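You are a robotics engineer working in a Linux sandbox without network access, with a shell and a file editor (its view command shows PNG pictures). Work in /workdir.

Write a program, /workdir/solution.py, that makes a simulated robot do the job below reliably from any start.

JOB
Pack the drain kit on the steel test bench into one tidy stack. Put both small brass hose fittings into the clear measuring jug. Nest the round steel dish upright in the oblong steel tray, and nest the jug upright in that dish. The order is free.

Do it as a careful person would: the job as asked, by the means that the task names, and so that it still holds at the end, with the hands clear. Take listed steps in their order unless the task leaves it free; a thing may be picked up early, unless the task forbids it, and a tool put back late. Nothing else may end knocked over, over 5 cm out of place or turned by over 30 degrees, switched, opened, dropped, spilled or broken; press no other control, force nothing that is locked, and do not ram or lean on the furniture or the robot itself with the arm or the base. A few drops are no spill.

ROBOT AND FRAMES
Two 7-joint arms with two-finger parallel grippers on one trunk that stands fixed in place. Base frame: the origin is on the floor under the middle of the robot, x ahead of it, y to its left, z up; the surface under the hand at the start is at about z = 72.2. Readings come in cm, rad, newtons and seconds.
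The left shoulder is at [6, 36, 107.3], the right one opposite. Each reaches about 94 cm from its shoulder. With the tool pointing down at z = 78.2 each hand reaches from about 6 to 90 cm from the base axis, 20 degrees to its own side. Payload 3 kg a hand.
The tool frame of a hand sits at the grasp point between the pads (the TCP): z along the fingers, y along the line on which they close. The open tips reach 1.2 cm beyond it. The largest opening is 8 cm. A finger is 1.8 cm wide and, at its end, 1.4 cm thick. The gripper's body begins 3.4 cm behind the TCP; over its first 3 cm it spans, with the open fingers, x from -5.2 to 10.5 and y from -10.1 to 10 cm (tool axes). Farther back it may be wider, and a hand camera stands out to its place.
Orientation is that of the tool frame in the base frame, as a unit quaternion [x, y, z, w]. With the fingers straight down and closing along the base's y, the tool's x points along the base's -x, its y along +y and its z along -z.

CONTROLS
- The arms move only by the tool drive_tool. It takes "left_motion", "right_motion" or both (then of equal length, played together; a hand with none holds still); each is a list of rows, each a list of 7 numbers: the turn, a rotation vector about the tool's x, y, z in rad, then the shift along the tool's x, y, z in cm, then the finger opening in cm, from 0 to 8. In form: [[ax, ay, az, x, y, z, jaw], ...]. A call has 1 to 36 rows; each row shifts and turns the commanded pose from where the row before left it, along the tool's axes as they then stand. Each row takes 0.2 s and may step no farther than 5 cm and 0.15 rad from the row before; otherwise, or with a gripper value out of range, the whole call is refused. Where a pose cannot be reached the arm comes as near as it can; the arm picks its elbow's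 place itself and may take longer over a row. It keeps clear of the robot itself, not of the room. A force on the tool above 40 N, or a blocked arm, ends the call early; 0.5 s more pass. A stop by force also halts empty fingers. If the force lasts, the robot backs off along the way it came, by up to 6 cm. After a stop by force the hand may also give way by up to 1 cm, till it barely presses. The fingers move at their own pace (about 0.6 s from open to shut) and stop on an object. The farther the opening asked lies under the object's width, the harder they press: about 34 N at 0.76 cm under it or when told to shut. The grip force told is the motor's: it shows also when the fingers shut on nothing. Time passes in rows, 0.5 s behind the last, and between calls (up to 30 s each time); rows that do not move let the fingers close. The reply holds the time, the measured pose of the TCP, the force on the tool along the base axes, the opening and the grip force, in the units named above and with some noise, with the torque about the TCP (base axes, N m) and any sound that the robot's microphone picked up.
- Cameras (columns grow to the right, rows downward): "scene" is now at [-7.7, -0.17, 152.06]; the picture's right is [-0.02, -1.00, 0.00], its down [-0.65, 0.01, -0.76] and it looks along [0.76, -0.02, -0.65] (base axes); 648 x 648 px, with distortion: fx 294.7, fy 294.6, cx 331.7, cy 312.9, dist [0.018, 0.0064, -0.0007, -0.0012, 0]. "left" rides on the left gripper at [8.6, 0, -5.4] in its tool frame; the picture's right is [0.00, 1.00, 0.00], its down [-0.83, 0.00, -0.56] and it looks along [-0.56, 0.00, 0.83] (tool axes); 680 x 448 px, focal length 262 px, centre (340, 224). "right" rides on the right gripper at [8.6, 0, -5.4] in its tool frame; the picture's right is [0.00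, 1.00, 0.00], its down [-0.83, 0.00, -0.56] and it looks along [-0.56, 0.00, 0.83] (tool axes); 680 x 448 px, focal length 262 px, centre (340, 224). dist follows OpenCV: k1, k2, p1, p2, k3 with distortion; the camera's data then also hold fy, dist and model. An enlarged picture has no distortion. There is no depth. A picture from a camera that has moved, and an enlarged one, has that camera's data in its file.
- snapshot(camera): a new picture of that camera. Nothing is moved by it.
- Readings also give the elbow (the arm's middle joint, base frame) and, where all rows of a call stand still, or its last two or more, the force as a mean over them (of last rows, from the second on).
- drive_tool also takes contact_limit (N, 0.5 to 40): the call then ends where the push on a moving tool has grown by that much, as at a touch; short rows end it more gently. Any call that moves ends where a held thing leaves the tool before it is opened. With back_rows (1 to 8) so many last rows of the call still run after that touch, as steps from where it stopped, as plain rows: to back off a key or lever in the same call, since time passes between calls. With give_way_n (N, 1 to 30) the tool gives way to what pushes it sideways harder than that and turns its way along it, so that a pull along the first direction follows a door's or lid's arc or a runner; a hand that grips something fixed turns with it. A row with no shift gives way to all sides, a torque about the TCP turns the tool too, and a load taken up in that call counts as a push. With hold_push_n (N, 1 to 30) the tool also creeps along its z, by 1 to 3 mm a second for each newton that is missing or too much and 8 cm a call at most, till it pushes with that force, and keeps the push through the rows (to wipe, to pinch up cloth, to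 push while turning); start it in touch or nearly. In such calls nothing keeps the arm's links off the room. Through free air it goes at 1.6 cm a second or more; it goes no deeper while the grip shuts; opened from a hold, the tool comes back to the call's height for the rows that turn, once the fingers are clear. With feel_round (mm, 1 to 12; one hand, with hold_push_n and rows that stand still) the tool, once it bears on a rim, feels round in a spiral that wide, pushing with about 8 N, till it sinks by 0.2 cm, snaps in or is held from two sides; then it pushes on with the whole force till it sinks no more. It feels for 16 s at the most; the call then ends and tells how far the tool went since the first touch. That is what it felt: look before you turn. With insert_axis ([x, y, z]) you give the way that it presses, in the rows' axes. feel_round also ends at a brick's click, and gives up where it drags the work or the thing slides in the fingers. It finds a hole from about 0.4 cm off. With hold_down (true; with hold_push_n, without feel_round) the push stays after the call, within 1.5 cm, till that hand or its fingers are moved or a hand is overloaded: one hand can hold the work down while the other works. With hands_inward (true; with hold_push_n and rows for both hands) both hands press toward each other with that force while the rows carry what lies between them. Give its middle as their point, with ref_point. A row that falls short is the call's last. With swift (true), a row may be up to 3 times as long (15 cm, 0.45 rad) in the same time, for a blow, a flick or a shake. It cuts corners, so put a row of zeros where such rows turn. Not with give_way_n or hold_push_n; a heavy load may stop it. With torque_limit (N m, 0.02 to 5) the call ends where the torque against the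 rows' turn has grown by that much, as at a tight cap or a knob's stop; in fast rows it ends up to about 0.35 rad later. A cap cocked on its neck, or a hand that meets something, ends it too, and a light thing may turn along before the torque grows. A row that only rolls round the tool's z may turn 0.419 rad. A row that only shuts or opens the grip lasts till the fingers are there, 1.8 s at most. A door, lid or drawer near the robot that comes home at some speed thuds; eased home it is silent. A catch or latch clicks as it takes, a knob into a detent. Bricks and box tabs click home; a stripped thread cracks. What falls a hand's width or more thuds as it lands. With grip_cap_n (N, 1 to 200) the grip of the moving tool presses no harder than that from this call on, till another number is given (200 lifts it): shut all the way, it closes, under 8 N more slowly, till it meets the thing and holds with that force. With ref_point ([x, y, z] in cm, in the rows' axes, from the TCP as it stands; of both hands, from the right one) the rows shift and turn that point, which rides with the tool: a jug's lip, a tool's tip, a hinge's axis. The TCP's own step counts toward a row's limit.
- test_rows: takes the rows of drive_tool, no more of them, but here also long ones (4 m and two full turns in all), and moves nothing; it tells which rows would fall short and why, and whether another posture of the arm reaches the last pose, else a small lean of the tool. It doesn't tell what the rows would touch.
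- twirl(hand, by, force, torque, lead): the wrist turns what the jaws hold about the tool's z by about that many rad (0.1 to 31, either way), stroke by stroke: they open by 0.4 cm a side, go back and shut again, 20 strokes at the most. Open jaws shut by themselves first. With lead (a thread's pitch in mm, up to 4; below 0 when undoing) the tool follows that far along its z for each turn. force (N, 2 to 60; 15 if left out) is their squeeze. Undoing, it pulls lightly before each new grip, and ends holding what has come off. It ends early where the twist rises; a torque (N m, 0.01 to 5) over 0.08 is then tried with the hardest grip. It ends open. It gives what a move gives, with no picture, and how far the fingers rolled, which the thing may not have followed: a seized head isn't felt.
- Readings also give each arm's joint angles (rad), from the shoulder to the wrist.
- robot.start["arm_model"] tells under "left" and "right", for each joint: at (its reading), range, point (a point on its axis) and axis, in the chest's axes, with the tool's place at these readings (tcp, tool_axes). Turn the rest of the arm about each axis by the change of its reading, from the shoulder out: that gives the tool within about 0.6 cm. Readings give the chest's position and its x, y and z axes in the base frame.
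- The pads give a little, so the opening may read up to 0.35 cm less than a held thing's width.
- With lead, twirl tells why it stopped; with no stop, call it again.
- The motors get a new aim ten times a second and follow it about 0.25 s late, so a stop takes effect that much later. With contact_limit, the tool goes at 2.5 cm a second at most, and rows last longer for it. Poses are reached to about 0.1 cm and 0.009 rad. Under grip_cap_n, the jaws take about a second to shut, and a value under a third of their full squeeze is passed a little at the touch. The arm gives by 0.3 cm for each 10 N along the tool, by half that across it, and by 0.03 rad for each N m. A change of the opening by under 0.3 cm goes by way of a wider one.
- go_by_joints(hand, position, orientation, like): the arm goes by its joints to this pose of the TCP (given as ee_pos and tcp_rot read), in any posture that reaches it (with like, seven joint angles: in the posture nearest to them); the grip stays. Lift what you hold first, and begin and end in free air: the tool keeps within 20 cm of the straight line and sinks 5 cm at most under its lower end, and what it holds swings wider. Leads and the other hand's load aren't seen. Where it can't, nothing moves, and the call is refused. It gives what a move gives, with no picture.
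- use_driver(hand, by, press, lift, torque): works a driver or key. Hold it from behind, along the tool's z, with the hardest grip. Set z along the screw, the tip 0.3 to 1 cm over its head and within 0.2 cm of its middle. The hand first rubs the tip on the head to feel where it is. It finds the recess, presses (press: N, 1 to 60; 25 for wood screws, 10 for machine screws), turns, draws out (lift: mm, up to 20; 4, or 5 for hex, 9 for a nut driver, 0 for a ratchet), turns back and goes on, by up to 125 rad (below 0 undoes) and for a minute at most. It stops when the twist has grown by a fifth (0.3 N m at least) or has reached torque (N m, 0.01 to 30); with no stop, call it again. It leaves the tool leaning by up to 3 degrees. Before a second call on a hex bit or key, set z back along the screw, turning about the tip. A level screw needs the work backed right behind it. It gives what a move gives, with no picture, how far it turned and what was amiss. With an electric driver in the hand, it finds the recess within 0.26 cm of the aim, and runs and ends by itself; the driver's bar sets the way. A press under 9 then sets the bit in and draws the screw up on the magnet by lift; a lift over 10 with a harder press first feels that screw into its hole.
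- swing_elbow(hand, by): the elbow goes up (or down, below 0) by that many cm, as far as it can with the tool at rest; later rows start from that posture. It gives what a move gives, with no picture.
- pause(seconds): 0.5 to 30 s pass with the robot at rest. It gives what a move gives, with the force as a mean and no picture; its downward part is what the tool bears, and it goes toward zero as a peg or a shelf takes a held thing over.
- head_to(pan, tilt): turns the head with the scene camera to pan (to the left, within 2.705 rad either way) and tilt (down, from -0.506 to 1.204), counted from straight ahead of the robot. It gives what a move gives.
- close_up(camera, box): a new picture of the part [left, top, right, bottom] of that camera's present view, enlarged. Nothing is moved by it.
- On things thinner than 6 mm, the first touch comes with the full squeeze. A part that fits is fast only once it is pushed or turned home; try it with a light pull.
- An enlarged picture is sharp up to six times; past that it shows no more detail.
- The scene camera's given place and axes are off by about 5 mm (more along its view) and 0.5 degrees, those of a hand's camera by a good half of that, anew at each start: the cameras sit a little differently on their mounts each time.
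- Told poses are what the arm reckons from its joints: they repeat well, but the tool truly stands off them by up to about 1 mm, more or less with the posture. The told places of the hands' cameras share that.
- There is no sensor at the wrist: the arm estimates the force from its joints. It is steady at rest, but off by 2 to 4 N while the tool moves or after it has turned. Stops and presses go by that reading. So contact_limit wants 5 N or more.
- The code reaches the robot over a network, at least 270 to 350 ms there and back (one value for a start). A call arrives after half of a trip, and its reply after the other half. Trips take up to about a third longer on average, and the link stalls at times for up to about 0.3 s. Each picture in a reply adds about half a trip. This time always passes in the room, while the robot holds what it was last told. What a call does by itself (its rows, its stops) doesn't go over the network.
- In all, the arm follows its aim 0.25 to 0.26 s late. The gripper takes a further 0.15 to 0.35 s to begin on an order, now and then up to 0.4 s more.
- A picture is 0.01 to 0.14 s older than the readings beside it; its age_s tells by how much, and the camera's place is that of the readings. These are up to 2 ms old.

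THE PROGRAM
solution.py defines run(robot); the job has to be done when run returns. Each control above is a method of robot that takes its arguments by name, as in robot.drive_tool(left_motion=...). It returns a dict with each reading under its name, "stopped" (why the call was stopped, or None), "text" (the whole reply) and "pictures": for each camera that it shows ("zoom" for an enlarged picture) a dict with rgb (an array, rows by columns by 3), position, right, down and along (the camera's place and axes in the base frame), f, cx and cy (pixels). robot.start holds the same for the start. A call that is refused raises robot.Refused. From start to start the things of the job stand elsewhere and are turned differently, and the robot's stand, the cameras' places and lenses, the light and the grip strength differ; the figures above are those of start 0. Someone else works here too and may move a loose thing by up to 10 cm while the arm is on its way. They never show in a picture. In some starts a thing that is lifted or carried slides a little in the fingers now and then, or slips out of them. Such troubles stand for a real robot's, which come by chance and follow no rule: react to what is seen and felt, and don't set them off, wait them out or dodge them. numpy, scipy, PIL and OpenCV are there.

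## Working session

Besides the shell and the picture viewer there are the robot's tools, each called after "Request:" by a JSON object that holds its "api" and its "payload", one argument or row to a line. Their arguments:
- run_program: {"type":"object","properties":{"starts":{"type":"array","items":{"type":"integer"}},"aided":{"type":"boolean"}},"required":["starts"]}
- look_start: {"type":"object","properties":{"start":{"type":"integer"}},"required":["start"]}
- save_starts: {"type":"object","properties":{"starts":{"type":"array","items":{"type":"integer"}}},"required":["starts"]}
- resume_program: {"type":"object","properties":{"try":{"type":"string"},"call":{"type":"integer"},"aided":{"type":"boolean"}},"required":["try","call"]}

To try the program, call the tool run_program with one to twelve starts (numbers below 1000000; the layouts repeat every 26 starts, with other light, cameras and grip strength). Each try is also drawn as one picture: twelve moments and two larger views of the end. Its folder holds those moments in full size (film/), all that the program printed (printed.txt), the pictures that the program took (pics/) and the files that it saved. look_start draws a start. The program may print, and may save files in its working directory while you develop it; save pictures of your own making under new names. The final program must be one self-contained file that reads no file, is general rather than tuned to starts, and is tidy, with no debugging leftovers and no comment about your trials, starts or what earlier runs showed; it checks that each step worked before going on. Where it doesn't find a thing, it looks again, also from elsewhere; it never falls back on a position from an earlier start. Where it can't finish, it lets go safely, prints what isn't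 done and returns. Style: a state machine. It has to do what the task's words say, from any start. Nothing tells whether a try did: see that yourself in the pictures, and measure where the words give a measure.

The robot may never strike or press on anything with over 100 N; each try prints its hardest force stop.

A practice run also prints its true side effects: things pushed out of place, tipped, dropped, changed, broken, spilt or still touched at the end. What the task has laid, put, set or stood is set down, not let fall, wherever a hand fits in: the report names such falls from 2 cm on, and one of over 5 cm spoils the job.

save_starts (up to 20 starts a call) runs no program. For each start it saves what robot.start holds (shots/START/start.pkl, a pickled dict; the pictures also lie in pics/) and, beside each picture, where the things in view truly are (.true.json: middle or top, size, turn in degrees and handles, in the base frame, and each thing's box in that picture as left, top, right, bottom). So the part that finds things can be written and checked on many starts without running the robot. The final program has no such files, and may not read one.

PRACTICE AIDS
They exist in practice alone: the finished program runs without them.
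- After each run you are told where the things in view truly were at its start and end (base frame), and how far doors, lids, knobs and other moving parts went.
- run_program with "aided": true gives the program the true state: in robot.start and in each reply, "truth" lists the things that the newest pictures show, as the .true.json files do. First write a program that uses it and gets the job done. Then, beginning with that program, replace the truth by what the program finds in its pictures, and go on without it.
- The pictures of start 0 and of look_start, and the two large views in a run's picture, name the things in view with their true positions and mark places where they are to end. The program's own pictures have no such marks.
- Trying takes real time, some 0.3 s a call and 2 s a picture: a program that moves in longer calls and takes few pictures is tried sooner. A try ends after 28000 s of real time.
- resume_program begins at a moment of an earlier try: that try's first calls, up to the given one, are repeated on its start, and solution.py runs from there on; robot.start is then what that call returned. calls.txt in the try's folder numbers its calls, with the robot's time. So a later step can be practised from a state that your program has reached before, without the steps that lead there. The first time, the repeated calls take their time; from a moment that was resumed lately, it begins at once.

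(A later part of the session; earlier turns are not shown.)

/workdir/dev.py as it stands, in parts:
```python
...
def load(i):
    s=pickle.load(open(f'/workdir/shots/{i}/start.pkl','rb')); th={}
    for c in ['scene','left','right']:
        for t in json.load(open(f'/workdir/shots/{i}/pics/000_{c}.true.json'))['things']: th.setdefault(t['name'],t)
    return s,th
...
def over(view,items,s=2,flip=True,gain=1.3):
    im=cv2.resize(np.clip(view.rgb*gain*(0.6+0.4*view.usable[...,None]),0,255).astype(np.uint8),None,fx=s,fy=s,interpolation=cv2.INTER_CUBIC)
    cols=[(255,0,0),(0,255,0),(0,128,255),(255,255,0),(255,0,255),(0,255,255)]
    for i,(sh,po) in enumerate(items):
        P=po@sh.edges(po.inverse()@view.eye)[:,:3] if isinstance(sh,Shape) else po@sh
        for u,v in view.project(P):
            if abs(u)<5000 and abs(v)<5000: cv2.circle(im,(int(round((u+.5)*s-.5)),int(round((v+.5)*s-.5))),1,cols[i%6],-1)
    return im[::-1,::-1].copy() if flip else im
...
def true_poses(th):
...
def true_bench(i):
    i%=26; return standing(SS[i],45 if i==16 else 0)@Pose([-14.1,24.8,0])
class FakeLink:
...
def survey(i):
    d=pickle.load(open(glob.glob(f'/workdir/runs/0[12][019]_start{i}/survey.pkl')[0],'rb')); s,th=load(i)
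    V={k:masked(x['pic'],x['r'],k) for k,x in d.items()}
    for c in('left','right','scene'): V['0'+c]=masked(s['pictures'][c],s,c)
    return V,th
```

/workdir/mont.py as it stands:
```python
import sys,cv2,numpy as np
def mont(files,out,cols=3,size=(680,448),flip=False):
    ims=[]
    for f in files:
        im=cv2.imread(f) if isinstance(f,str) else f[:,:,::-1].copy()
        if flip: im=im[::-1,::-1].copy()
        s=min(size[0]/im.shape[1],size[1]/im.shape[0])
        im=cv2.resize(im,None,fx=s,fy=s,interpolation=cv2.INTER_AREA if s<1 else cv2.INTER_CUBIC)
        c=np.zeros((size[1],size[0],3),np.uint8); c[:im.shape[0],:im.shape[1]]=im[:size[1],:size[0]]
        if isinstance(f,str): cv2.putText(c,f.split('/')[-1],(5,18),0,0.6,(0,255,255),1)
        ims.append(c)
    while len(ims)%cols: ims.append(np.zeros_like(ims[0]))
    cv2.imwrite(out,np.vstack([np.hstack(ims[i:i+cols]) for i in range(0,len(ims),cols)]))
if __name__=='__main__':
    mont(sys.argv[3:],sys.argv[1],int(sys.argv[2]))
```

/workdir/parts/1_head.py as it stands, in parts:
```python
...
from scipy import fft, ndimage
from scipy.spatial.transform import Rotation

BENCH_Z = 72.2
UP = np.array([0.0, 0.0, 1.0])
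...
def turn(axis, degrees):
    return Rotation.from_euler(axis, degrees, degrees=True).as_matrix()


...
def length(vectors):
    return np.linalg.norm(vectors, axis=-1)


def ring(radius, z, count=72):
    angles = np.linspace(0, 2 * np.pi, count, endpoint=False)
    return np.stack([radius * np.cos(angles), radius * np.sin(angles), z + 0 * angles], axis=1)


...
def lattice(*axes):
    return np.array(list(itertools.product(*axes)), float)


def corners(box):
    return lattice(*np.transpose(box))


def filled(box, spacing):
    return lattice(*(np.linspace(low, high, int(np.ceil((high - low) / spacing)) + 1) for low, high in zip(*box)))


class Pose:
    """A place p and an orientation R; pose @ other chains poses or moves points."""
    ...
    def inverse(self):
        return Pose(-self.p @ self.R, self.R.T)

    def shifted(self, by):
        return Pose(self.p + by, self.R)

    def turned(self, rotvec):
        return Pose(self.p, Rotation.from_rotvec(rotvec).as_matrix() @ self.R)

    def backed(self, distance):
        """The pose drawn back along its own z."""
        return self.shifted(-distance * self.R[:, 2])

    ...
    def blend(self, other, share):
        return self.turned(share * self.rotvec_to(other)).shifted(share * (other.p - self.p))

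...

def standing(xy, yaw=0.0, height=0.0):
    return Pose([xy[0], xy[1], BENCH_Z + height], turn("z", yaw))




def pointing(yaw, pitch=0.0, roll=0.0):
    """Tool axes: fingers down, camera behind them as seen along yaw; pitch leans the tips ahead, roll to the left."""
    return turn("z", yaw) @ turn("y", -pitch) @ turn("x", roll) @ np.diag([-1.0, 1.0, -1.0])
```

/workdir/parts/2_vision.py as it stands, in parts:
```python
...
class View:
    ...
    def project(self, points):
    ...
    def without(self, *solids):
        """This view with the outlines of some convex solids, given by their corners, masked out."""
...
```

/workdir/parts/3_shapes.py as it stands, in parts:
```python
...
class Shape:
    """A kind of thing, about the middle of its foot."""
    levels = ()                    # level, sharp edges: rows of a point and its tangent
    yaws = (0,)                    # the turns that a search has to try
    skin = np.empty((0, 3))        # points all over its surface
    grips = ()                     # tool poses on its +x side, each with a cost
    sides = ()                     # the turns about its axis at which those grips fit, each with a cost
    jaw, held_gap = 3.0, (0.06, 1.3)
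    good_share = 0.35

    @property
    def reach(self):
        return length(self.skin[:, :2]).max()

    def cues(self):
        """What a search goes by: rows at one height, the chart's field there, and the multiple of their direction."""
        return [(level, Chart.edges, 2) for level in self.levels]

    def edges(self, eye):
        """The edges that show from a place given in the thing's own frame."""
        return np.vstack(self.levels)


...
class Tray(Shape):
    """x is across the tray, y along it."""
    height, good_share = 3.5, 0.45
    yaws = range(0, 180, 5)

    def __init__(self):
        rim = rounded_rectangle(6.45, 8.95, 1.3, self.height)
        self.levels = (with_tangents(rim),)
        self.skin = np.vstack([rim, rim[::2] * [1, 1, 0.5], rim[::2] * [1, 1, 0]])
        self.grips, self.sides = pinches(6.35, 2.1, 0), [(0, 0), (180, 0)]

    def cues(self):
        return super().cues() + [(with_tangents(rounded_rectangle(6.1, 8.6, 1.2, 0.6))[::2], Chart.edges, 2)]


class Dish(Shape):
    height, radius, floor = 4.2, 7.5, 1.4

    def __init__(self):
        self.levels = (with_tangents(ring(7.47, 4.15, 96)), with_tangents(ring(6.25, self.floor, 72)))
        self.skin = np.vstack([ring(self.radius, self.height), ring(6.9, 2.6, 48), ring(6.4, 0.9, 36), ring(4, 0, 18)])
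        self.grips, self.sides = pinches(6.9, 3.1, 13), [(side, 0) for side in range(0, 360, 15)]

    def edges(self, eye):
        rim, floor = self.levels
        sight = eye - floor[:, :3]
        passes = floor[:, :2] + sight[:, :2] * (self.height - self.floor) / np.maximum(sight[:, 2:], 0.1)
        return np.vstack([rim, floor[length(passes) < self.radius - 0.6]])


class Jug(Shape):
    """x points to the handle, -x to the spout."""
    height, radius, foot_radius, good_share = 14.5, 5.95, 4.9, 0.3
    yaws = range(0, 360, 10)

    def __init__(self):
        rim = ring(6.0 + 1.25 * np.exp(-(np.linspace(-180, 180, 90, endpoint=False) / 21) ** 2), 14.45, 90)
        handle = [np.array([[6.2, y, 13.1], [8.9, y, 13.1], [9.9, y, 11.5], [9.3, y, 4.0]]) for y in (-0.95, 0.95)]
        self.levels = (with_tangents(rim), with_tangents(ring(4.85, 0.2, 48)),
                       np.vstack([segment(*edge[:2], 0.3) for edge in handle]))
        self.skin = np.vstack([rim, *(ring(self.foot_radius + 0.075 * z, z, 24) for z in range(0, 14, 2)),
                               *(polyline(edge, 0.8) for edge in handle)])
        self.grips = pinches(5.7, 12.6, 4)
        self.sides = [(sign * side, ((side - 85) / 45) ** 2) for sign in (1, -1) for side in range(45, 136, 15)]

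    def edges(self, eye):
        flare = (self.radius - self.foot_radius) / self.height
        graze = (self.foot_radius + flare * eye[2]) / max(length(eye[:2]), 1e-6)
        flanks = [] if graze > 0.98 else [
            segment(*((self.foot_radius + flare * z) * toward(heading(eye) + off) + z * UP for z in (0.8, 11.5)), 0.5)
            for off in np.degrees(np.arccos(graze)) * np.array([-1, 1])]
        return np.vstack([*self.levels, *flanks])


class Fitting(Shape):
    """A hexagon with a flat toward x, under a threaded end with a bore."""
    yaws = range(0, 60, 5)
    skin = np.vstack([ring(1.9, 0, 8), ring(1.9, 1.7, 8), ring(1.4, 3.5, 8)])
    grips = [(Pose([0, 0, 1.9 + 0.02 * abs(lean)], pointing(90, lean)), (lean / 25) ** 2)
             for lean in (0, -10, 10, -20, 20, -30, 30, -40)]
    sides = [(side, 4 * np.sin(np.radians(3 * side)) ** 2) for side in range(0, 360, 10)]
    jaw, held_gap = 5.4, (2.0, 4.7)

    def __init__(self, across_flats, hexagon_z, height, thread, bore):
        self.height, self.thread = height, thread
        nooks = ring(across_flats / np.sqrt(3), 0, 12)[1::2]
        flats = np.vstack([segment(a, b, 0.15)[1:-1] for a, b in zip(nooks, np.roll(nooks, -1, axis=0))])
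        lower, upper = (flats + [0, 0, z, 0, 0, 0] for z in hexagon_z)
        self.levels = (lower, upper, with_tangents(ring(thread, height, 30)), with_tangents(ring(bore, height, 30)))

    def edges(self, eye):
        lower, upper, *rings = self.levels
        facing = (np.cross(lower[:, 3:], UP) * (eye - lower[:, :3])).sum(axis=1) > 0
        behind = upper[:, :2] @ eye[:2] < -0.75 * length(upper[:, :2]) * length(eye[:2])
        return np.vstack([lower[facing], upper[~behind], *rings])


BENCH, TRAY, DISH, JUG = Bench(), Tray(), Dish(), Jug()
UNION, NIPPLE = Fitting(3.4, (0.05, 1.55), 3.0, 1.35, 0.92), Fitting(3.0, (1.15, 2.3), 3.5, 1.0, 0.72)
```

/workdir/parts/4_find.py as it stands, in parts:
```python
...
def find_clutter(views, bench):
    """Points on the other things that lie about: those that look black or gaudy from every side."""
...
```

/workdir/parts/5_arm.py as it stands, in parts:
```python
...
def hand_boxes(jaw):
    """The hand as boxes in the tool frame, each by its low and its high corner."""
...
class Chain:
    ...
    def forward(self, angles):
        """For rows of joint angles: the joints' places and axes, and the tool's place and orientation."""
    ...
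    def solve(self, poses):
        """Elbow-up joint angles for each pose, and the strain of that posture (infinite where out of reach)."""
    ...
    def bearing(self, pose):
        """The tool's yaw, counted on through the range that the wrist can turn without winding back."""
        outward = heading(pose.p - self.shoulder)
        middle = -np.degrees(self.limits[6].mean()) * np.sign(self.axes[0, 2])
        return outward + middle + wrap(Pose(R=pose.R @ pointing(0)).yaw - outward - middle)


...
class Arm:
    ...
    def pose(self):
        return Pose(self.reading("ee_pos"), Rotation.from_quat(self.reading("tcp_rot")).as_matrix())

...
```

```bash
cd /workdir && python - <<'EOF'
import re
p='parts/1_head.py'; s=open(p).read()
s=s.replace("\n\n\n\n\ndef pointing","\n\n\ndef pointing")
s=s.replace('''    @property
    def tilt(self):''','''    @property
    def height(self):
        return self.p[2] - BENCH_Z

    @property
    def tilt(self):''')
s=s.replace('''def standing(xy''','''def spun(degrees):
    return Pose(R=turn("z", degrees))


def standing(xy''')
open(p,'w').write(s.rstrip('\n')+'\n')
p='parts/2_vision.py'; s=open(p).read()
open(p,'w').write('\n\n'+s.lstrip('\n'))
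p='parts/3_shapes.py'; s=open(p).read()
s=s.replace('''    jaw, held_gap = 3.0, (0.06, 1.3)
    good_share = 0.35
''','''    sag = 0.0                      # how far it droops from a pinch
    seat = 0.0                     # the height at which it takes what is put into it
    jaw, held_gap, let_go = 3.0, (0.06, 1.3), 2.2
    good_share = 0.35
''')
s=s.replace('''    def cues(self):
        """What a search goes by''','''    @property
    def holds(self):
        """The grips as they are once the thing hangs from them."""
        return [(grip.turned([0, np.radians(self.sag), 0]), cost) for grip, cost in self.grips]

    def cues(self):
        """What a search goes by''')
s=s.replace("    height, good_share = 3.5, 0.45\n","    height, seat, good_share = 3.5, 2.3, 0.45\n")
s=s.replace("    height, radius, floor = 4.2, 7.5, 1.4\n","    height, radius, seat, sag, let_go = 4.2, 7.5, 1.4, 7.5, 1.6\n").replace("self.floor","self.seat")
s=s.replace("    height, radius, foot_radius, good_share = 14.5, 5.95, 4.9, 0.3\n","    height, radius, foot_radius, seat, good_share = 14.5, 5.95, 4.9, 10.3, 0.3\n")
s=s.replace("    jaw, held_gap = 5.4, (2.0, 4.7)\n","    jaw, held_gap, let_go = 5.4, (2.0, 4.7), 4.6\n")
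s=s.replace("Fitting(3.0, (1.15, 2.3), 3.5, 1.0, 0.72)","Fitting(3.0, (1.15, 2.2), 3.6, 1.0, 0.72)")
open(p,'w').write(s)
EOF
cat > parts/6_room.py <<'EOF'


# ---------------------------------------------------------------- planning

@dataclass(eq=False)
class Thing:
    name: str
    shape: Shape
    pose: Pose = None

    @property
    def skin(self):
        return self.pose @ self.shape.skin

    @property
    def seat(self):
        return Pose(self.pose @ [0, 0, self.shape.seat], turn("z", self.pose.yaw))


def hand_clearance(tool, jaw, points):
    """The least distance from some points to all the space that the hand takes on its way in along its z."""
    boxes = hand_boxes(jaw)
    boxes[:, 0, 2] -= 25
    local = tool.inverse() @ points
    local = local[(np.abs(local[:, :2]) < 14).all(axis=1) & (local[:, 2] < 5)]
    outside = np.maximum(boxes[:, None, 0] - local, local - boxes[:, None, 1])
    return length(np.maximum(outside, 0)).min(initial=4.0)


class Room:
    """The space over the bench, for a hand that has to go right up to some things and to keep away from the others."""
    HOVER, MARGIN, HEADROOM = 14, 2.5, 2.0
    LOW, CELLS = np.array([-40, -160]), (220, 320)
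    HAND = np.vstack([filled(box, 2.5) for box in hand_boxes(5.0)])

    def __init__(self, bench, clutter, near=(), others=(), unsure=()):
        """Routes give the unsure things a wide berth: they may have been moved since they were seen."""
        self.bench = bench
        self.near = np.vstack([np.empty((0, 3)), *(thing.skin for thing in near)])
        self.vague = clutter[clutter[:, 2] > BENCH_Z + 3.5]
        solid = np.vstack([bench @ BENCH.skin, clutter[clutter[:, 2] <= BENCH_Z + 3.5], *(thing.skin for thing in others)])
        self.firm = np.vstack([solid, bench @ BENCH.walls])
        berths = [Pose(thing.pose.p) @ ring(radius, thing.shape.height)
                  for thing in unsure for radius in np.arange(2, thing.shape.reach + 8, 3)]
        points = np.vstack([solid, self.vague, self.near, *berths])
        tops = np.full(self.CELLS, BENCH_Z + 1)
        np.maximum.at(tops, self.cell(points), points[:, 2])
        self.tops = ndimage.grey_dilation(tops, footprint=length(lattice(*2 * [range(-3, 4)])).reshape(7, 7) < self.MARGIN + 0.5)

    def cell(self, points):
        return tuple(np.clip(np.round(points[:, :2] - self.LOW).astype(int), 0, np.subtract(self.CELLS, 1)).T)

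    def lift_needed(self, points):
        return max(0.0, (self.tops[self.cell(points)] + self.HEADROOM - points[:, 2]).max())

    def drawn_back(self, tool, at_least=HOVER):
        """The tool drawn back along its z until the hand is above everything near it."""
        distance = next((d for d in range(at_least, 30, 2) if not self.lift_needed(tool.backed(d) @ self.HAND)), 30)
        return tool.backed(distance)

    def crowding(self, tool, jaw):
        lowest = min((tool @ corners(box))[:, 2].min() for box in hand_boxes(jaw))
        gap = hand_clearance(tool, jaw, self.firm)
        if lowest < BENCH_Z + 0.4 or gap < 0.35 or hand_clearance(tool, jaw, self.near) < 0.3:
            return np.inf
        return 2 * max(0, 2.5 - gap) ** 2 + max(0, 2 - hand_clearance(tool, jaw, self.vague)) ** 2

    def costs(self, arm, tools, jaw):
        """How awkward each tool pose is for that arm; infinite where it cannot go in or come out."""
        costs = np.array([self.crowding(tool, jaw) if length(tool.p - arm.chain.shoulder) < 96 else np.inf for tool in tools])
        free = np.flatnonzero(np.isfinite(costs))
        if len(free):
            angles, strain = arm.chain.solve([tools[k] for k in free] + [self.drawn_back(tools[k]) for k in free])
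            joints = arm.chain.forward(angles)[0]
            forearm = np.concatenate([np.linspace(joints[:, 3], joints[:, 5], 6, axis=1), joints[:, 6:]], axis=1)
            gap = KDTree(self.firm).query(forearm)[0].min(axis=1)
            strain += np.where(gap < 7.5, np.inf, (np.maximum(0, 12 - gap) / 2) ** 2)
            costs[free] += strain.reshape(2, -1).max(axis=0)
        return costs

    def route(self, arm, goal, load=np.empty((0, 3))):
        """Waypoints for a low, clear way to a place straight above the goal; load holds points in the tool frame."""
        start, body = arm.pose, np.vstack([self.HAND, load])
        bearings = [arm.chain.bearing(pose) for pose in (start, goal)]
        leans = [spun(-bearing) @ Pose(R=pose.R) for bearing, pose in zip(bearings, (start, goal))]
        shares = np.linspace(0, 1, 2 + int(max(length(goal.p - start.p) / 1.8, abs(bearings[1] - bearings[0]) / 5)))
        routes = []
        for bulge in lattice((0, -8, -16), (0, -10, 10), [0]) @ self.bench.R.T:
            poses = [(spun(np.interp(share, (0, 1), bearings)) @ leans[0].blend(leans[1], share))
                     .shifted(start.p + share * (goal.p - start.p) + np.sin(np.pi * share) * bulge) for share in shares]
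            z = np.array([pose.p[2] + self.lift_needed(pose @ body) for pose in poses])
            z = ndimage.maximum_filter1d(z, 3)
            z = np.minimum(np.maximum.accumulate(z), np.maximum.accumulate(z[::-1])[::-1])
            poses = [pose.shifted((level - pose.p[2]) * UP) for pose, level in zip(poses, z)]
            overboard = max(0, 4 - min((self.bench.inverse() @ pose.p)[0] for pose in poses)) * bool(len(load))
            routes.append((z.max() + 0.4 * length(bulge) + overboard, poses))
        routes.sort(key=lambda entry: entry[0])
        return next((poses for _, poses in routes if np.isfinite(arm.chain.solve(poses)[1]).all()), routes[0][1])

    def free_spots(self, radius):
        """Places on the bench with that much room around them."""
        spots = self.bench @ lattice(np.arange(radius, 40, 2.5), np.arange(radius - BENCH.half_width, BENCH.half_width - radius, 2.5), [0])
        taken = KDTree(np.vstack([self.firm, self.vague, self.near])[:, :2])
        return spots[taken.query(spots[:, :2])[0] > radius + 2]
EOF
sed -i 's/^from scipy.spatial.transform import Rotation/from scipy.spatial import KDTree\nfrom scipy.spatial.transform import Rotation/' parts/1_head.py
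cat > t10.py <<'EOF'
from dev import *
def world(i):
    V,th=survey(i); tb=true_bench(i); T=true_poses(th)
    things={n:Thing(n,sh,T[n]) for n,sh in(('tray',TRAY),('dish',DISH),('jug',JUG))}
    for n,sh in(('union',UNION),('nipple',NIPPLE)):
        t=th['brass hose '+n]; things[n]=Thing(n,sh,standing(t['centre'],t['yaw']+30))
    cl=find_clutter([V[k].without(*[tb@h for h in BENCH.motor_parts]) for k in('left','right','scene')],tb)
    for n in('union','nipple'): cl=cl[length(cl[:,:2]-things[n].pose.p[:2])>3.5]
    cl=cl[KDTree(tb@BENCH.skin).query(cl)[0]>2.5]
    return tb,cl,things
if __name__=='__main__':
  for i in [int(a) for a in sys.argv[1:]] or range(26):
    tb,cl,things=world(i); s,_=load(i); arms=[Arm(FakeLink(s),h) for h in('left','right')]
    out=[]; t0=time.time()
    for n,r in(('union','jug'),('nipple','jug'),('dish','tray'),('jug','dish')):
        th,rc=things[n],things[r]; sh=th.shape
        room=Room(tb,cl,[th],[t for t in things.values() if t is not th])
        near=[rc]+([things['tray']] if r=='dish' else [])
        room2=Room(tb,cl,near,[t for t in things.values() if t is not th and t not in near])
        picks=[th.pose@spun(a)@g for g,_ in sh.grips for a,_ in sh.sides]
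        base=np.array([c+d for _,c in sh.grips for _,d in sh.sides])
        rel=[rc.seat@spun(a)@g for g,_ in sh.holds for a in range(0,360,15)]
        o=n+':'
        for arm in arms:
            pc=(room.costs(arm,picks,sh.jaw)+base).reshape(len(sh.grips),-1); rcost=room2.costs(arm,rel,sh.let_go).reshape(len(sh.grips),-1)
            if r=='jug': rcost[:]=rcost.min()
            tot=pc.min(1)+rcost.min(1); k=tot.argmin()
            o+=f" {arm.side[0]} {tot[k]:4.1f}" + (f"(g{k})" if np.isfinite(tot[k]) else f"[{pc.min():.0f},{rcost.min():.0f}]")
        out.append(o)
        if r=='jug': del things[n]
        else: th.pose=rc.seat
    print(i,' | '.join(out),round(time.time()-t0,1),flush=True)
EOF
python t10.py 0 1 2 3
```

```text
Traceback (most recent call last):
  File "/workdir/t10.py", line 25, in <module>
    pc=(room.costs(arm,picks,sh.jaw)+base).reshape(len(sh.grips),-1); rcost=room2.costs(arm,rel,sh.let_go).reshape(len(sh.grips),-1)
        ~~~~~~~~~~^^^^^^^^^^^^^^^^^^
  File "sol", line 768, in costs
numpy._core._exceptions._UFuncOutputCastingError: Cannot cast ufunc 'add' output from dtype('float64') to dtype('int64') with casting rule 'same_kind'
```

```bash
cd /workdir && sed -i 's/return 2 \* max(0, 2.5 - gap)/return 2.0 * max(0, 2.5 - gap)/' parts/6_room.py && (python t10.py $(seq 0 12) > v/p1.txt & python t10.py $(seq 13 25) > v/p2.txt; wait; cat v/p1.txt v/p2.txt)
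```

```text
0 union: l  0.0(g0) r  0.0(g0) | nipple: l  inf[inf,0] r  8.0(g6) | dish: l  0.0(g0) r  inf[inf,inf] | jug: l  0.0(g5) r  inf[0,inf] 8.8
1 union: l  2.1(g2) r  0.2(g1) | nipple: l  inf[inf,2] r  inf[inf,0] | dish: l  0.0(g0) r  2.8(g6) | jug: l  1.2(g1) r  0.0(g0) 10.0
2 union: l  0.0(g0) r  0.0(g0) | nipple: l  inf[inf,0] r  inf[inf,0] | dish: l  0.0(g5) r  inf[4,inf] | jug: l  1.0(g6) r  inf[0,inf] 8.9
3 union: l  0.8(g1) r  0.4(g1) | nipple: l 14.6(g7) r  inf[inf,0] | dish: l  0.8(g0) r  0.0(g5) | jug: l  0.0(g5) r  2.9(g1) 11.0
4 union: l  0.1(g0) r  0.0(g0) | nipple: l  inf[inf,0] r  inf[inf,0] | dish: l  0.1(g0) r  inf[inf,1] | jug: l  4.6(g3) r  inf[0,inf] 8.4
5 union: l  0.4(g2) r  0.4(g1) | nipple: l  inf[inf,0] r  inf[inf,0] | dish: l  0.0(g5) r  inf[inf,0] | jug: l  0.0(g5) r  0.0(g0) 8.4
6 union: l  0.0(g0) r  0.0(g0) | nipple: l  inf[inf,0] r 10.9(g6) | dish: l  0.0(g0) r  1.1(g0) | jug: l  0.0(g5) r  inf[0,inf] 8.0
7 union: l  1.7(g3) r  1.7(g3) | nipple: l  4.1(g6) r  3.5(g4) | dish: l  0.0(g0) r  inf[inf,0] | jug: l  0.0(g0) r  0.0(g0) 9.5
8 union: l  0.1(g0) r  0.8(g1) | nipple: l  inf[inf,0] r  1.1(g0) | dish: l  0.0(g5) r  0.0(g5) | jug: l  0.7(g0) r  0.7(g0) 7.1
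9 union: l  0.0(g0) r  0.2(g2) | nipple: l  4.0(g7) r  1.7(g4) | dish: l  0.0(g5) r  inf[inf,inf] | jug: l  0.0(g0) r  inf[0,inf] 6.5
10 union: l  0.3(g1) r  0.3(g1) | nipple: l  inf[inf,0] r  3.6(g2) | dish: l  0.0(g0) r  inf[inf,1] | jug: l  0.0(g0) r  inf[0,inf] 6.5
11 union: l  0.2(g1) r  3.4(g6) | nipple: l  5.2(g5) r  0.0(g0) | dish: l  0.0(g0) r  inf[0,inf] | jug: l  0.1(g0) r  inf[0,inf] 7.4
12 union: l  0.5(g1) r 10.4(g7) | nipple: l  5.4(g7) r  1.5(g3) | dish: l  0.0(g0) r  inf[inf,inf] | jug: l  0.0(g5) r  inf[0,inf] 7.9
13 union: l  0.8(g1) r  2.1(g4) | nipple: l  inf[inf,0] r  1.8(g4) | dish: l  0.0(g5) r  inf[inf,0] | jug: l  0.0(g0) r  3.5(g9) 10.0
14 union: l  1.3(g0) r  5.0(g7) | nipple: l  inf[inf,0] r  0.7(g0) | dish: l  0.0(g5) r  inf[inf,inf] | jug: l  0.0(g0) r  inf[0,inf] 9.3
15 union: l  1.9(g1) r  3.6(g5) | nipple: l  inf[inf,0] r  0.0(g0) | dish: l  0.0(g0) r  inf[inf,inf] | jug: l  0.0(g0) r  inf[0,inf] 10.2
16 union: l  4.2(g1) r  inf[inf,0] | nipple: l  inf[inf,0] r  inf[inf,0] | dish: l  0.0(g5) r  inf[inf,inf] | jug: l  0.1(g5) r  inf[0,inf] 9.4
17 union: l  0.0(g0) r  0.0(g0) | nipple: l  3.0(g6) r  1.5(g2) | dish: l  0.0(g0) r  inf[1,inf] | jug: l  0.0(g5) r  inf[0,inf] 11.1
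18 union: l  2.9(g0) r  6.2(g1) | nipple: l  inf[inf,0] r  1.3(g4) | dish: l  0.0(g0) r  inf[0,inf] | jug: l  0.0(g0) r  inf[0,inf] 8.6
19 union: l  0.0(g0) r  0.0(g0) | nipple: l  inf[inf,0] r  1.9(g4) | dish: l  0.0(g5) r  inf[0,inf] | jug: l  0.0(g5) r  inf[0,inf] 9.1
20 union: l  0.0(g0) r  0.2(g1) | nipple: l  inf[inf,0] r  0.1(g0) | dish: l  0.0(g0) r  inf[inf,2] | jug: l  0.0(g0) r  inf[0,inf] 8.8
21 union: l  0.3(g1) r  0.3(g1) | nipple: l  0.2(g2) r  0.3(g1) | dish: l  0.0(g5) r  inf[0,inf] | jug: l  0.0(g5) r  inf[0,inf] 8.6
22 union: l  0.0(g0) r  2.0(g4) | nipple: l  inf[inf,0] r  2.2(g4) | dish: l  0.0(g0) r  inf[inf,9] | jug: l  0.0(g5) r  inf[0,inf] 6.3
23 union: l  0.0(g0) r  0.0(g0) | nipple: l  inf[inf,0] r  inf[inf,0] | dish: l  0.0(g0) r  0.3(g5) | jug: l  0.0(g5) r  0.0(g0) 6.5
24 union: l  0.6(g0) r  0.2(g2) | nipple: l  inf[inf,1] r  2.5(g4) | dish: l  0.1(g5) r  inf[inf,inf] | jug: l  3.8(g3) r  inf[0,inf] 7.6
25 union: l  0.0(g0) r  0.0(g0) | nipple: l 10.8(g3) r  2.2(g2) | dish: l  0.0(g0) r  inf[inf,5] | jug: l  0.0(g5) r  inf[0,inf] 10.7
```

```bash
cd /workdir && cat > t11.py <<'EOF'
from t10 import *
ims=[]
for i in (0,1,2,3,4,5,6,16,23):
    tb,cl,things=world(i); s,_=load(i); arms=[Arm(FakeLink(s),h) for h in('left','right')]
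    th=things['nipple']; sh=th.shape
    room=Room(tb,cl,[th],[t for t in things.values() if t is not th])
    picks=[th.pose@spun(a)@g for g,_ in sh.grips for a,_ in sh.sides]
    cr=np.array([hand_clearance(p,sh.jaw,room.firm) for p in picks]).reshape(len(sh.grips),-1)
    print(i,(tb.inverse()@th.pose.p)[:2],(tb.inverse()@things['jug'].pose.p)[:2],things['jug'].pose.yaw-tb.yaw,'best gap by lean',cr.max(1))
    V,_=survey(i); v=V['right']; c=v.project(th.pose.p)
    im=over(v,[(BENCH.skin,tb),(cl,Pose())],3,flip=False); x,y=(c*3).astype(int)
    im=np.pad(im,((300,300),(300,300),(0,0)))[y+60:y+540,x+20:x+580]; ims.append(im[::-1,::-1])
mont(ims,'v/a.png',3,(560,480))
EOF
python t11.py
```

```text
0 [  7.6 -12.9] [ 6.1 25.2] -86.0 best gap by lean [0.   0.16 0.5  0.92 0.96 0.92 1.94 0.97]
1 [13.1 -5.7] [11.1  8.5] -89.99999999999999 best gap by lean [0. 0. 0. 0. 0. 0. 0. 0.]
2 [ 10.1 -23.1] [11.3  6.8] 177.0 best gap by lean [0. 0. 0. 0. 0. 0. 0. 0.]
3 [16.3 -3. ] [ 7.8 22.9] -119.99999999999999 best gap by lean [0.   0.   0.   0.   0.42 0.13 1.32 0.67]
4 [ 15.1 -10.3] [6.4 1.8] 86.0 best gap by lean [0. 0. 0. 0. 0. 0. 0. 0.]
5 [ 11.6 -12.4] [11.1  9.7] -89.99999999999999 best gap by lean [0. 0. 0. 0. 0. 0. 0. 0.]
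6 [21.4 -1.3] [ 6.  23.4] -89.99999999999999 best gap by lean [0.   0.   0.   0.   0.66 0.   1.74 0.27]
16 [  7.74 -23.67] [ 7.67 16.99] -90.00000000000001 best gap by lean [0.  0.  0.  0.  0.  0.  0.1 0. ]
23 [  9.3 -25.4] [10.5  8.7] 106.0 best gap by lean [0. 0. 0. 0. 0. 0. 0. 0.]
```

View /workdir/v/a.png

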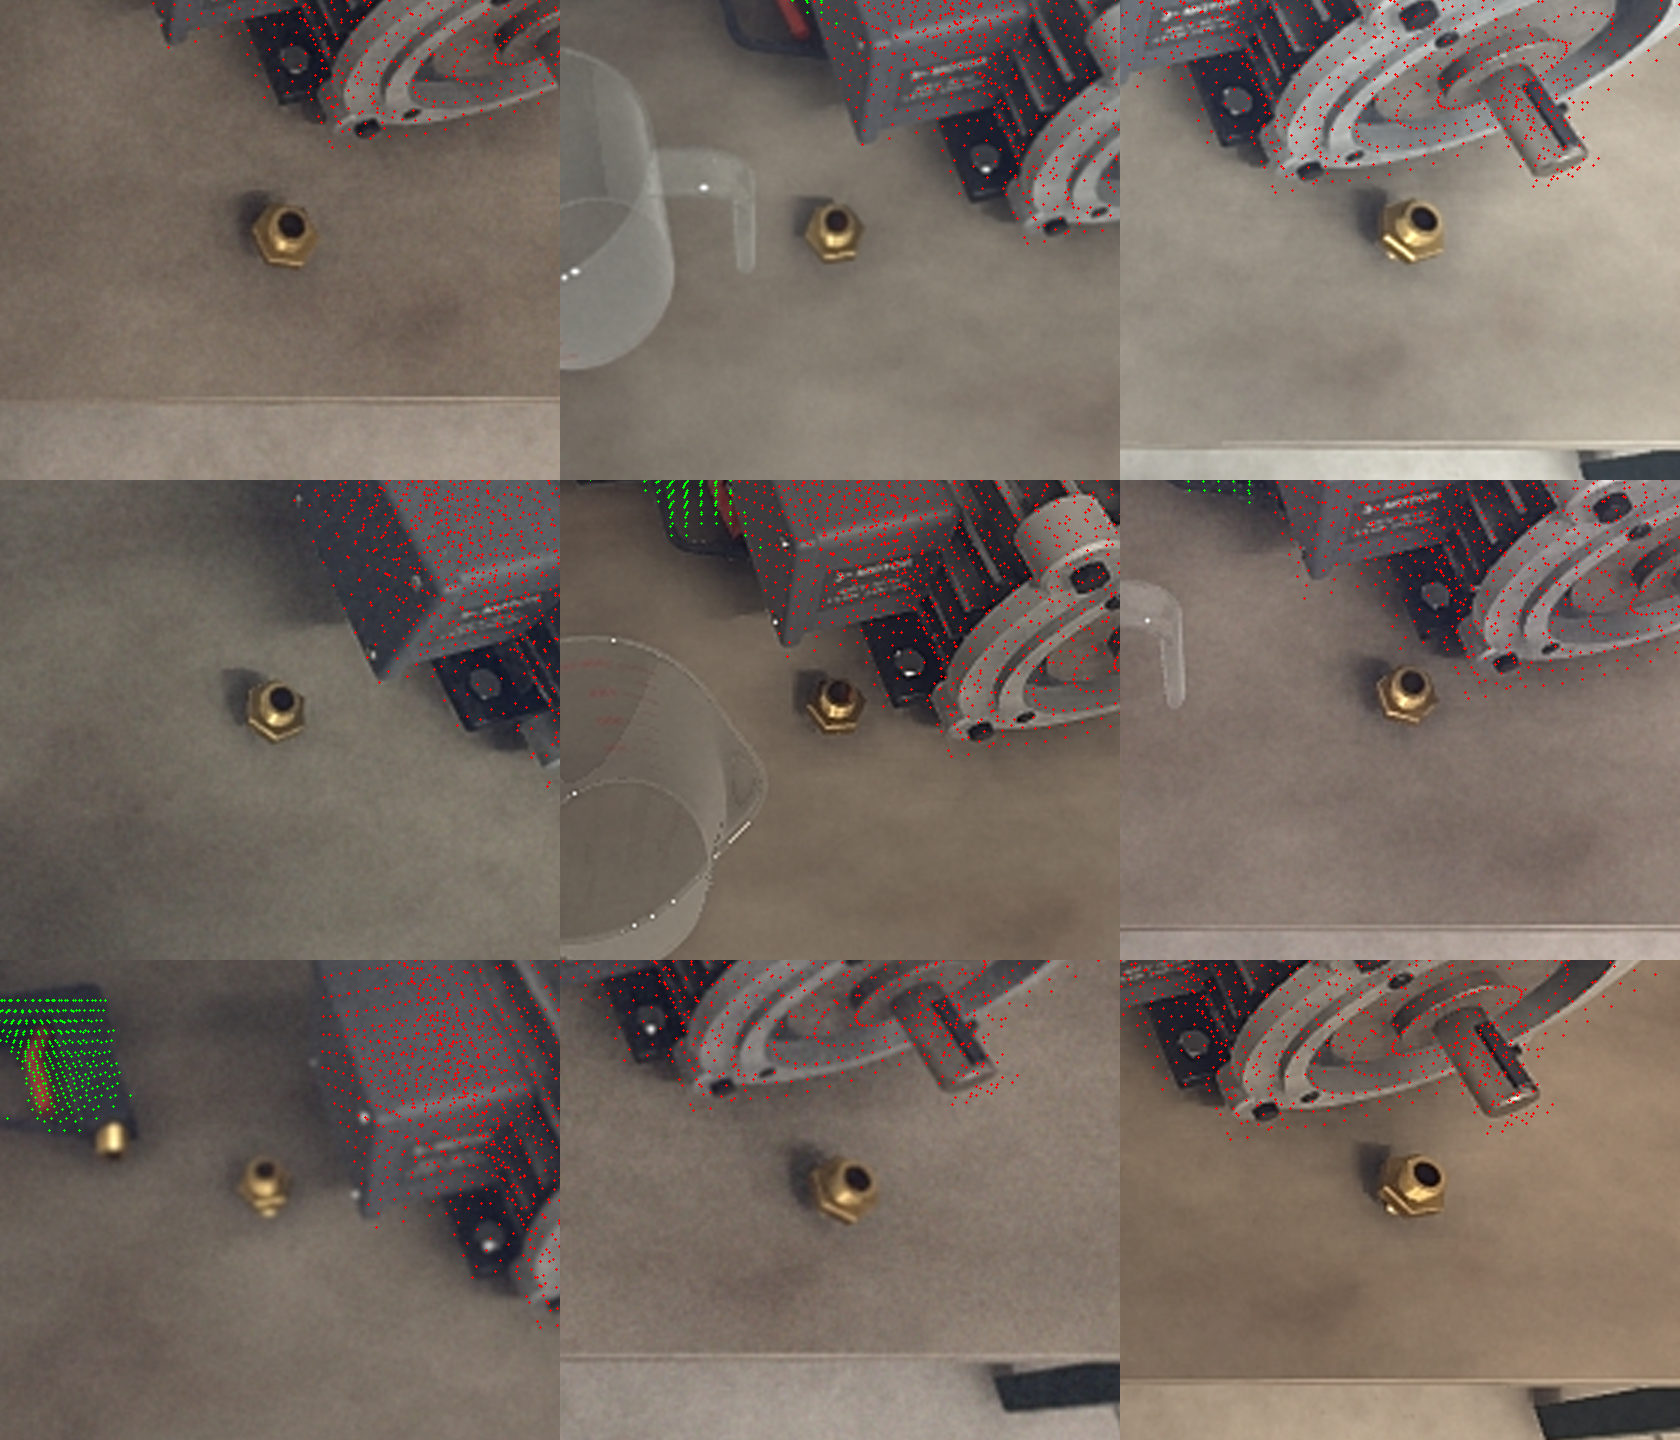

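```bash
cd /workdir && cat > t11.py <<'EOF'
from t10 import *
for i in (0,1,2,3,4,5,6,16,23):
    tb,cl,things=world(i); s,_=load(i); arms=[Arm(FakeLink(s),h) for h in('left','right')]
    th=things['nipple']; sh=th.shape
    for nojug in (0,1):
        room=Room(tb,cl,[th],[t for t in things.values() if t is not th and not(nojug and t.name=='jug')])
        out=[]
        for lean in(-70,-60,-50,-40,-30,20,30,35,40,45):
            best=(0,)
            for a in range(-180,180,10):
                for z in (1.9,2.4,2.9,3.4):
                    p=Pose(th.pose.p+z*UP,pointing(tb.yaw+a,lean))
                    if min((p @ corners(box))[:, 2].min() for box in hand_boxes(5.4))<BENCH_Z+.4: continue
                    best=max(best,(round(float(hand_clearance(p,sh.jaw,room.firm)),1),a,z)); break
            out.append(f"{lean}:{best}" if best[0]>0 else '')
        print(i,nojug,*out)
EOF
python t11.py
```

```text
0 0  -60:(3.2, 160, 2.9) -50:(1.1, 170, 1.9) -40:(0.9, -160, 1.9) -30:(0.9, -160, 1.9) 20:(1.0, 20, 1.9) 30:(1.9, -20, 1.9) 35:(2.3, -10, 2.9)  
0 1  -60:(3.2, 160, 2.9) -50:(1.1, 170, 1.9) -40:(0.9, -160, 1.9) -30:(0.9, -160, 1.9) 20:(1.0, 20, 1.9) 30:(1.9, -20, 1.9) 35:(2.3, -10, 2.9)  
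1 0          
1 1  -60:(2.0, 160, 2.9) -50:(0.9, 100, 1.9) -40:(0.9, 100, 1.9) -30:(0.8, 100, 1.9) 20:(0.3, -70, 1.9) 30:(0.8, -80, 1.9) 35:(1.1, -20, 2.9)  
2 0  -60:(0.3, 160, 2.9)        
2 1  -60:(0.3, 160, 2.9)        
3 0  -60:(1.8, 170, 2.9) -50:(1.1, 170, 1.9) -40:(0.5, 170, 1.9)  20:(0.4, -40, 1.9) 30:(1.2, -70, 1.9) 35:(1.4, -50, 2.9)  
3 1  -60:(2.5, 110, 2.9) -50:(1.1, 170, 1.9) -40:(0.5, 170, 1.9)  20:(0.4, -40, 1.9) 30:(1.2, -70, 1.9) 35:(1.7, -70, 2.9)  
4 0          
4 1  -60:(0.2, 160, 2.9)        
5 0  -60:(0.1, 160, 2.9)        
5 1  -60:(0.4, 130, 2.9)        
6 0  -60:(1.6, 80, 2.9) -50:(1.1, 70, 1.9)   20:(0.6, -80, 1.9) 30:(1.6, -70, 1.9) 35:(2.1, -70, 2.9)  
6 1  -60:(2.0, 130, 2.9) -50:(1.2, 100, 1.9)   20:(0.6, -80, 1.9) 30:(1.6, -70, 1.9) 35:(2.1, -70, 2.9)  
16 0  -60:(1.6, 160, 2.9)     30:(0.4, -20, 1.9) 35:(0.4, -20, 2.9)  
16 1  -60:(1.6, 160, 2.9)     30:(0.4, -20, 1.9) 35:(0.4, -20, 2.9)  
23 0          
23 1          
```

```bash
cd /workdir && cat > t11.py <<'EOF'
from t10 import *
def grip(lean,roll,dy,jaw,back):
    R=pointing(0,lean,roll); p=Pose([0,0,0],R)
    low=min((p @ corners(box))[:, 2].min() for box in hand_boxes(jaw))
    return Pose([-back*np.sign(lean),dy,max(1.9,0.45-low)],R)
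for i in [int(a) for a in sys.argv[1:]]:
    tb,cl,things=world(i)
    th=things['nipple']; sh=th.shape
    for nojug in ((0,1) if i in(1,4,5) else (0,)):
        room=Room(tb,cl,[th],[t for t in things.values() if t is not th and not(nojug and t.name=='jug')])
        P=room.firm[length(room.firm-th.pose.p)<38]
        res=[]
        for lean in(-62,-55,-45,25,30,35):
          for roll in(0,-12,12):
            for dy in(0,-1.7,1.7):
                jaw=5.0 if dy==0 else 8
                g=grip(lean,roll,dy,jaw,0.5)
                if g.p[2]>3.3: continue
                b=max((round(float(hand_clearance(Pose(th.pose.p)@spun(tb.yaw+a+(180 if lean<0 else 0))@g,jaw,P)),1),a) for a in range(-100,101,10))
                res.append((b[0],b[1],lean,roll,dy,round(float(g.p[2]),1)))
        res.sort(reverse=True); print(i,nojug,*res[:6]); print('   no roll',*[r for r in res if r[3]==0][:4],flush=True)
EOF
python t11.py 1 2 4 > v/p1.txt & python t11.py 5 16 23 > v/p2.txt; wait; cat v/p1.txt v/p2.txt
```

```text
1 0 (0.0, 100, 35, 12, 1.7, 2.9) (0.0, 100, 35, 12, 0, 2.8) (0.0, 100, 35, 12, -1.7, 2.9) (0.0, 100, 35, 0, 1.7, 2.5) (0.0, 100, 35, 0, 0, 2.5) (0.0, 100, 35, 0, -1.7, 2.5)
   no roll (0.0, 100, 35, 0, 1.7, 2.5) (0.0, 100, 35, 0, 0, 2.5) (0.0, 100, 35, 0, -1.7, 2.5) (0.0, 100, 30, 0, 1.7, 1.9)
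1 1 (3.7, -50, -62, -12, 1.7, 3.2) (3.5, -10, -62, 12, -1.7, 3.2) (3.4, -70, -55, -12, 1.7, 2.5) (3.1, -70, -45, -12, 1.7, 2.7) (3.0, -60, 35, 12, -1.7, 2.9) (3.0, -60, -62, 0, 1.7, 3.0)
   no roll (3.0, -60, -62, 0, 1.7, 3.0) (2.9, -20, -62, 0, 0, 3.0) (2.9, -20, -62, 0, -1.7, 3.0) (2.6, -80, -55, 0, 1.7, 2.2)
2 0 (2.2, 20, -62, 12, -1.7, 3.2) (2.1, 30, -55, 12, -1.7, 2.5) (1.4, 10, -55, 0, -1.7, 2.2) (1.4, 10, -62, 0, -1.7, 3.0) (1.1, 40, -45, 12, -1.7, 2.7) (1.1, 0, -62, 12, 0, 3.2)
   no roll (1.4, 10, -55, 0, -1.7, 2.2) (1.4, 10, -62, 0, -1.7, 3.0) (0.9, 0, 35, 0, 1.7, 2.5) (0.9, -20, -62, 0, 0, 3.0)
4 0 (0.0, 100, 35, 12, 1.7, 2.9) (0.0, 100, 35, 12, 0, 2.8) (0.0, 100, 35, 12, -1.7, 2.9) (0.0, 100, 35, 0, 1.7, 2.5) (0.0, 100, 35, 0, 0, 2.5) (0.0, 100, 35, 0, -1.7, 2.5)
   no roll (0.0, 100, 35, 0, 1.7, 2.5) (0.0, 100, 35, 0, 0, 2.5) (0.0, 100, 35, 0, -1.7, 2.5) (0.0, 100, 30, 0, 1.7, 1.9)
4 1 (1.0, -50, -62, -12, 0, 3.2) (0.8, -60, -62, -12, 1.7, 3.2) (0.7, -30, -62, 0, 0, 3.0) (0.6, -10, -62, 12, 0, 3.2) (0.6, -30, -55, -12, 0, 2.5) (0.5, 0, -62, 12, -1.7, 3.2)
   no roll (0.7, -30, -62, 0, 0, 3.0) (0.4, -50, -62, 0, 1.7, 3.0) (0.3, -40, -55, 0, 1.7, 2.2) (0.2, -20, -62, 0, -1.7, 3.0)
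5 0 (1.4, -40, -62, -12, 1.7, 3.2) (0.9, -30, -62, 0, 1.7, 3.0) (0.8, -20, -62, 12, 1.7, 3.2) (0.5, -10, -62, 12, 0, 3.2) (0.4, -10, -55, 12, 0, 2.5) (0.4, -20, 35, 12, 1.7, 2.9)
   no roll (0.9, -30, -62, 0, 1.7, 3.0) (0.3, -20, -62, 0, 0, 3.0) (0.2, -20, -55, 0, 0, 2.2) (0.1, -10, 35, 0, 0, 2.5)
5 1 (1.7, -50, -62, -12, 1.7, 3.2) (1.6, -30, -62, 12, -1.7, 3.2) (1.3, -30, -62, 12, 0, 3.2) (1.2, -30, -55, 12, -1.7, 2.5) (1.2, -40, -62, 0, 1.7, 3.0) (1.2, -40, -62, 0, 0, 3.0)
   no roll (1.2, -40, -62, 0, 1.7, 3.0) (1.2, -40, -62, 0, 0, 3.0) (1.2, -40, -62, 0, -1.7, 3.0) (1.1, -30, 35, 0, 1.7, 2.5)
16 0 (3.5, 10, -62, 12, -1.7, 3.2) (2.9, -30, -62, -12, 1.7, 3.2) (2.7, 60, -55, 12, -1.7, 2.5) (2.7, 40, -45, 12, -1.7, 2.7) (2.6, -10, -62, 12, 0, 3.2) (2.6, -30, -62, -12, 0, 3.2)
   no roll (2.5, 10, -62, 0, -1.7, 3.0) (2.4, -20, -62, 0, 1.7, 3.0) (2.4, -20, -62, 0, 0, 3.0) (1.6, 50, -45, 0, -1.7, 1.9)
23 0 (1.5, 60, -62, 12, -1.7, 3.2) (1.4, -30, -62, -12, 1.7, 3.2) (0.9, -10, -62, -12, 0, 3.2) (0.8, 20, -62, 12, 0, 3.2) (0.8, 20, -62, 0, -1.7, 3.0) (0.7, 70, -55, 12, -1.7, 2.5)
   no roll (0.8, 20, -62, 0, -1.7, 3.0) (0.7, 0, -62, 0, 1.7, 3.0) (0.7, 0, -62, 0, 0, 3.0) (0.0, 100, 35, 0, 1.7, 2.5)
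```

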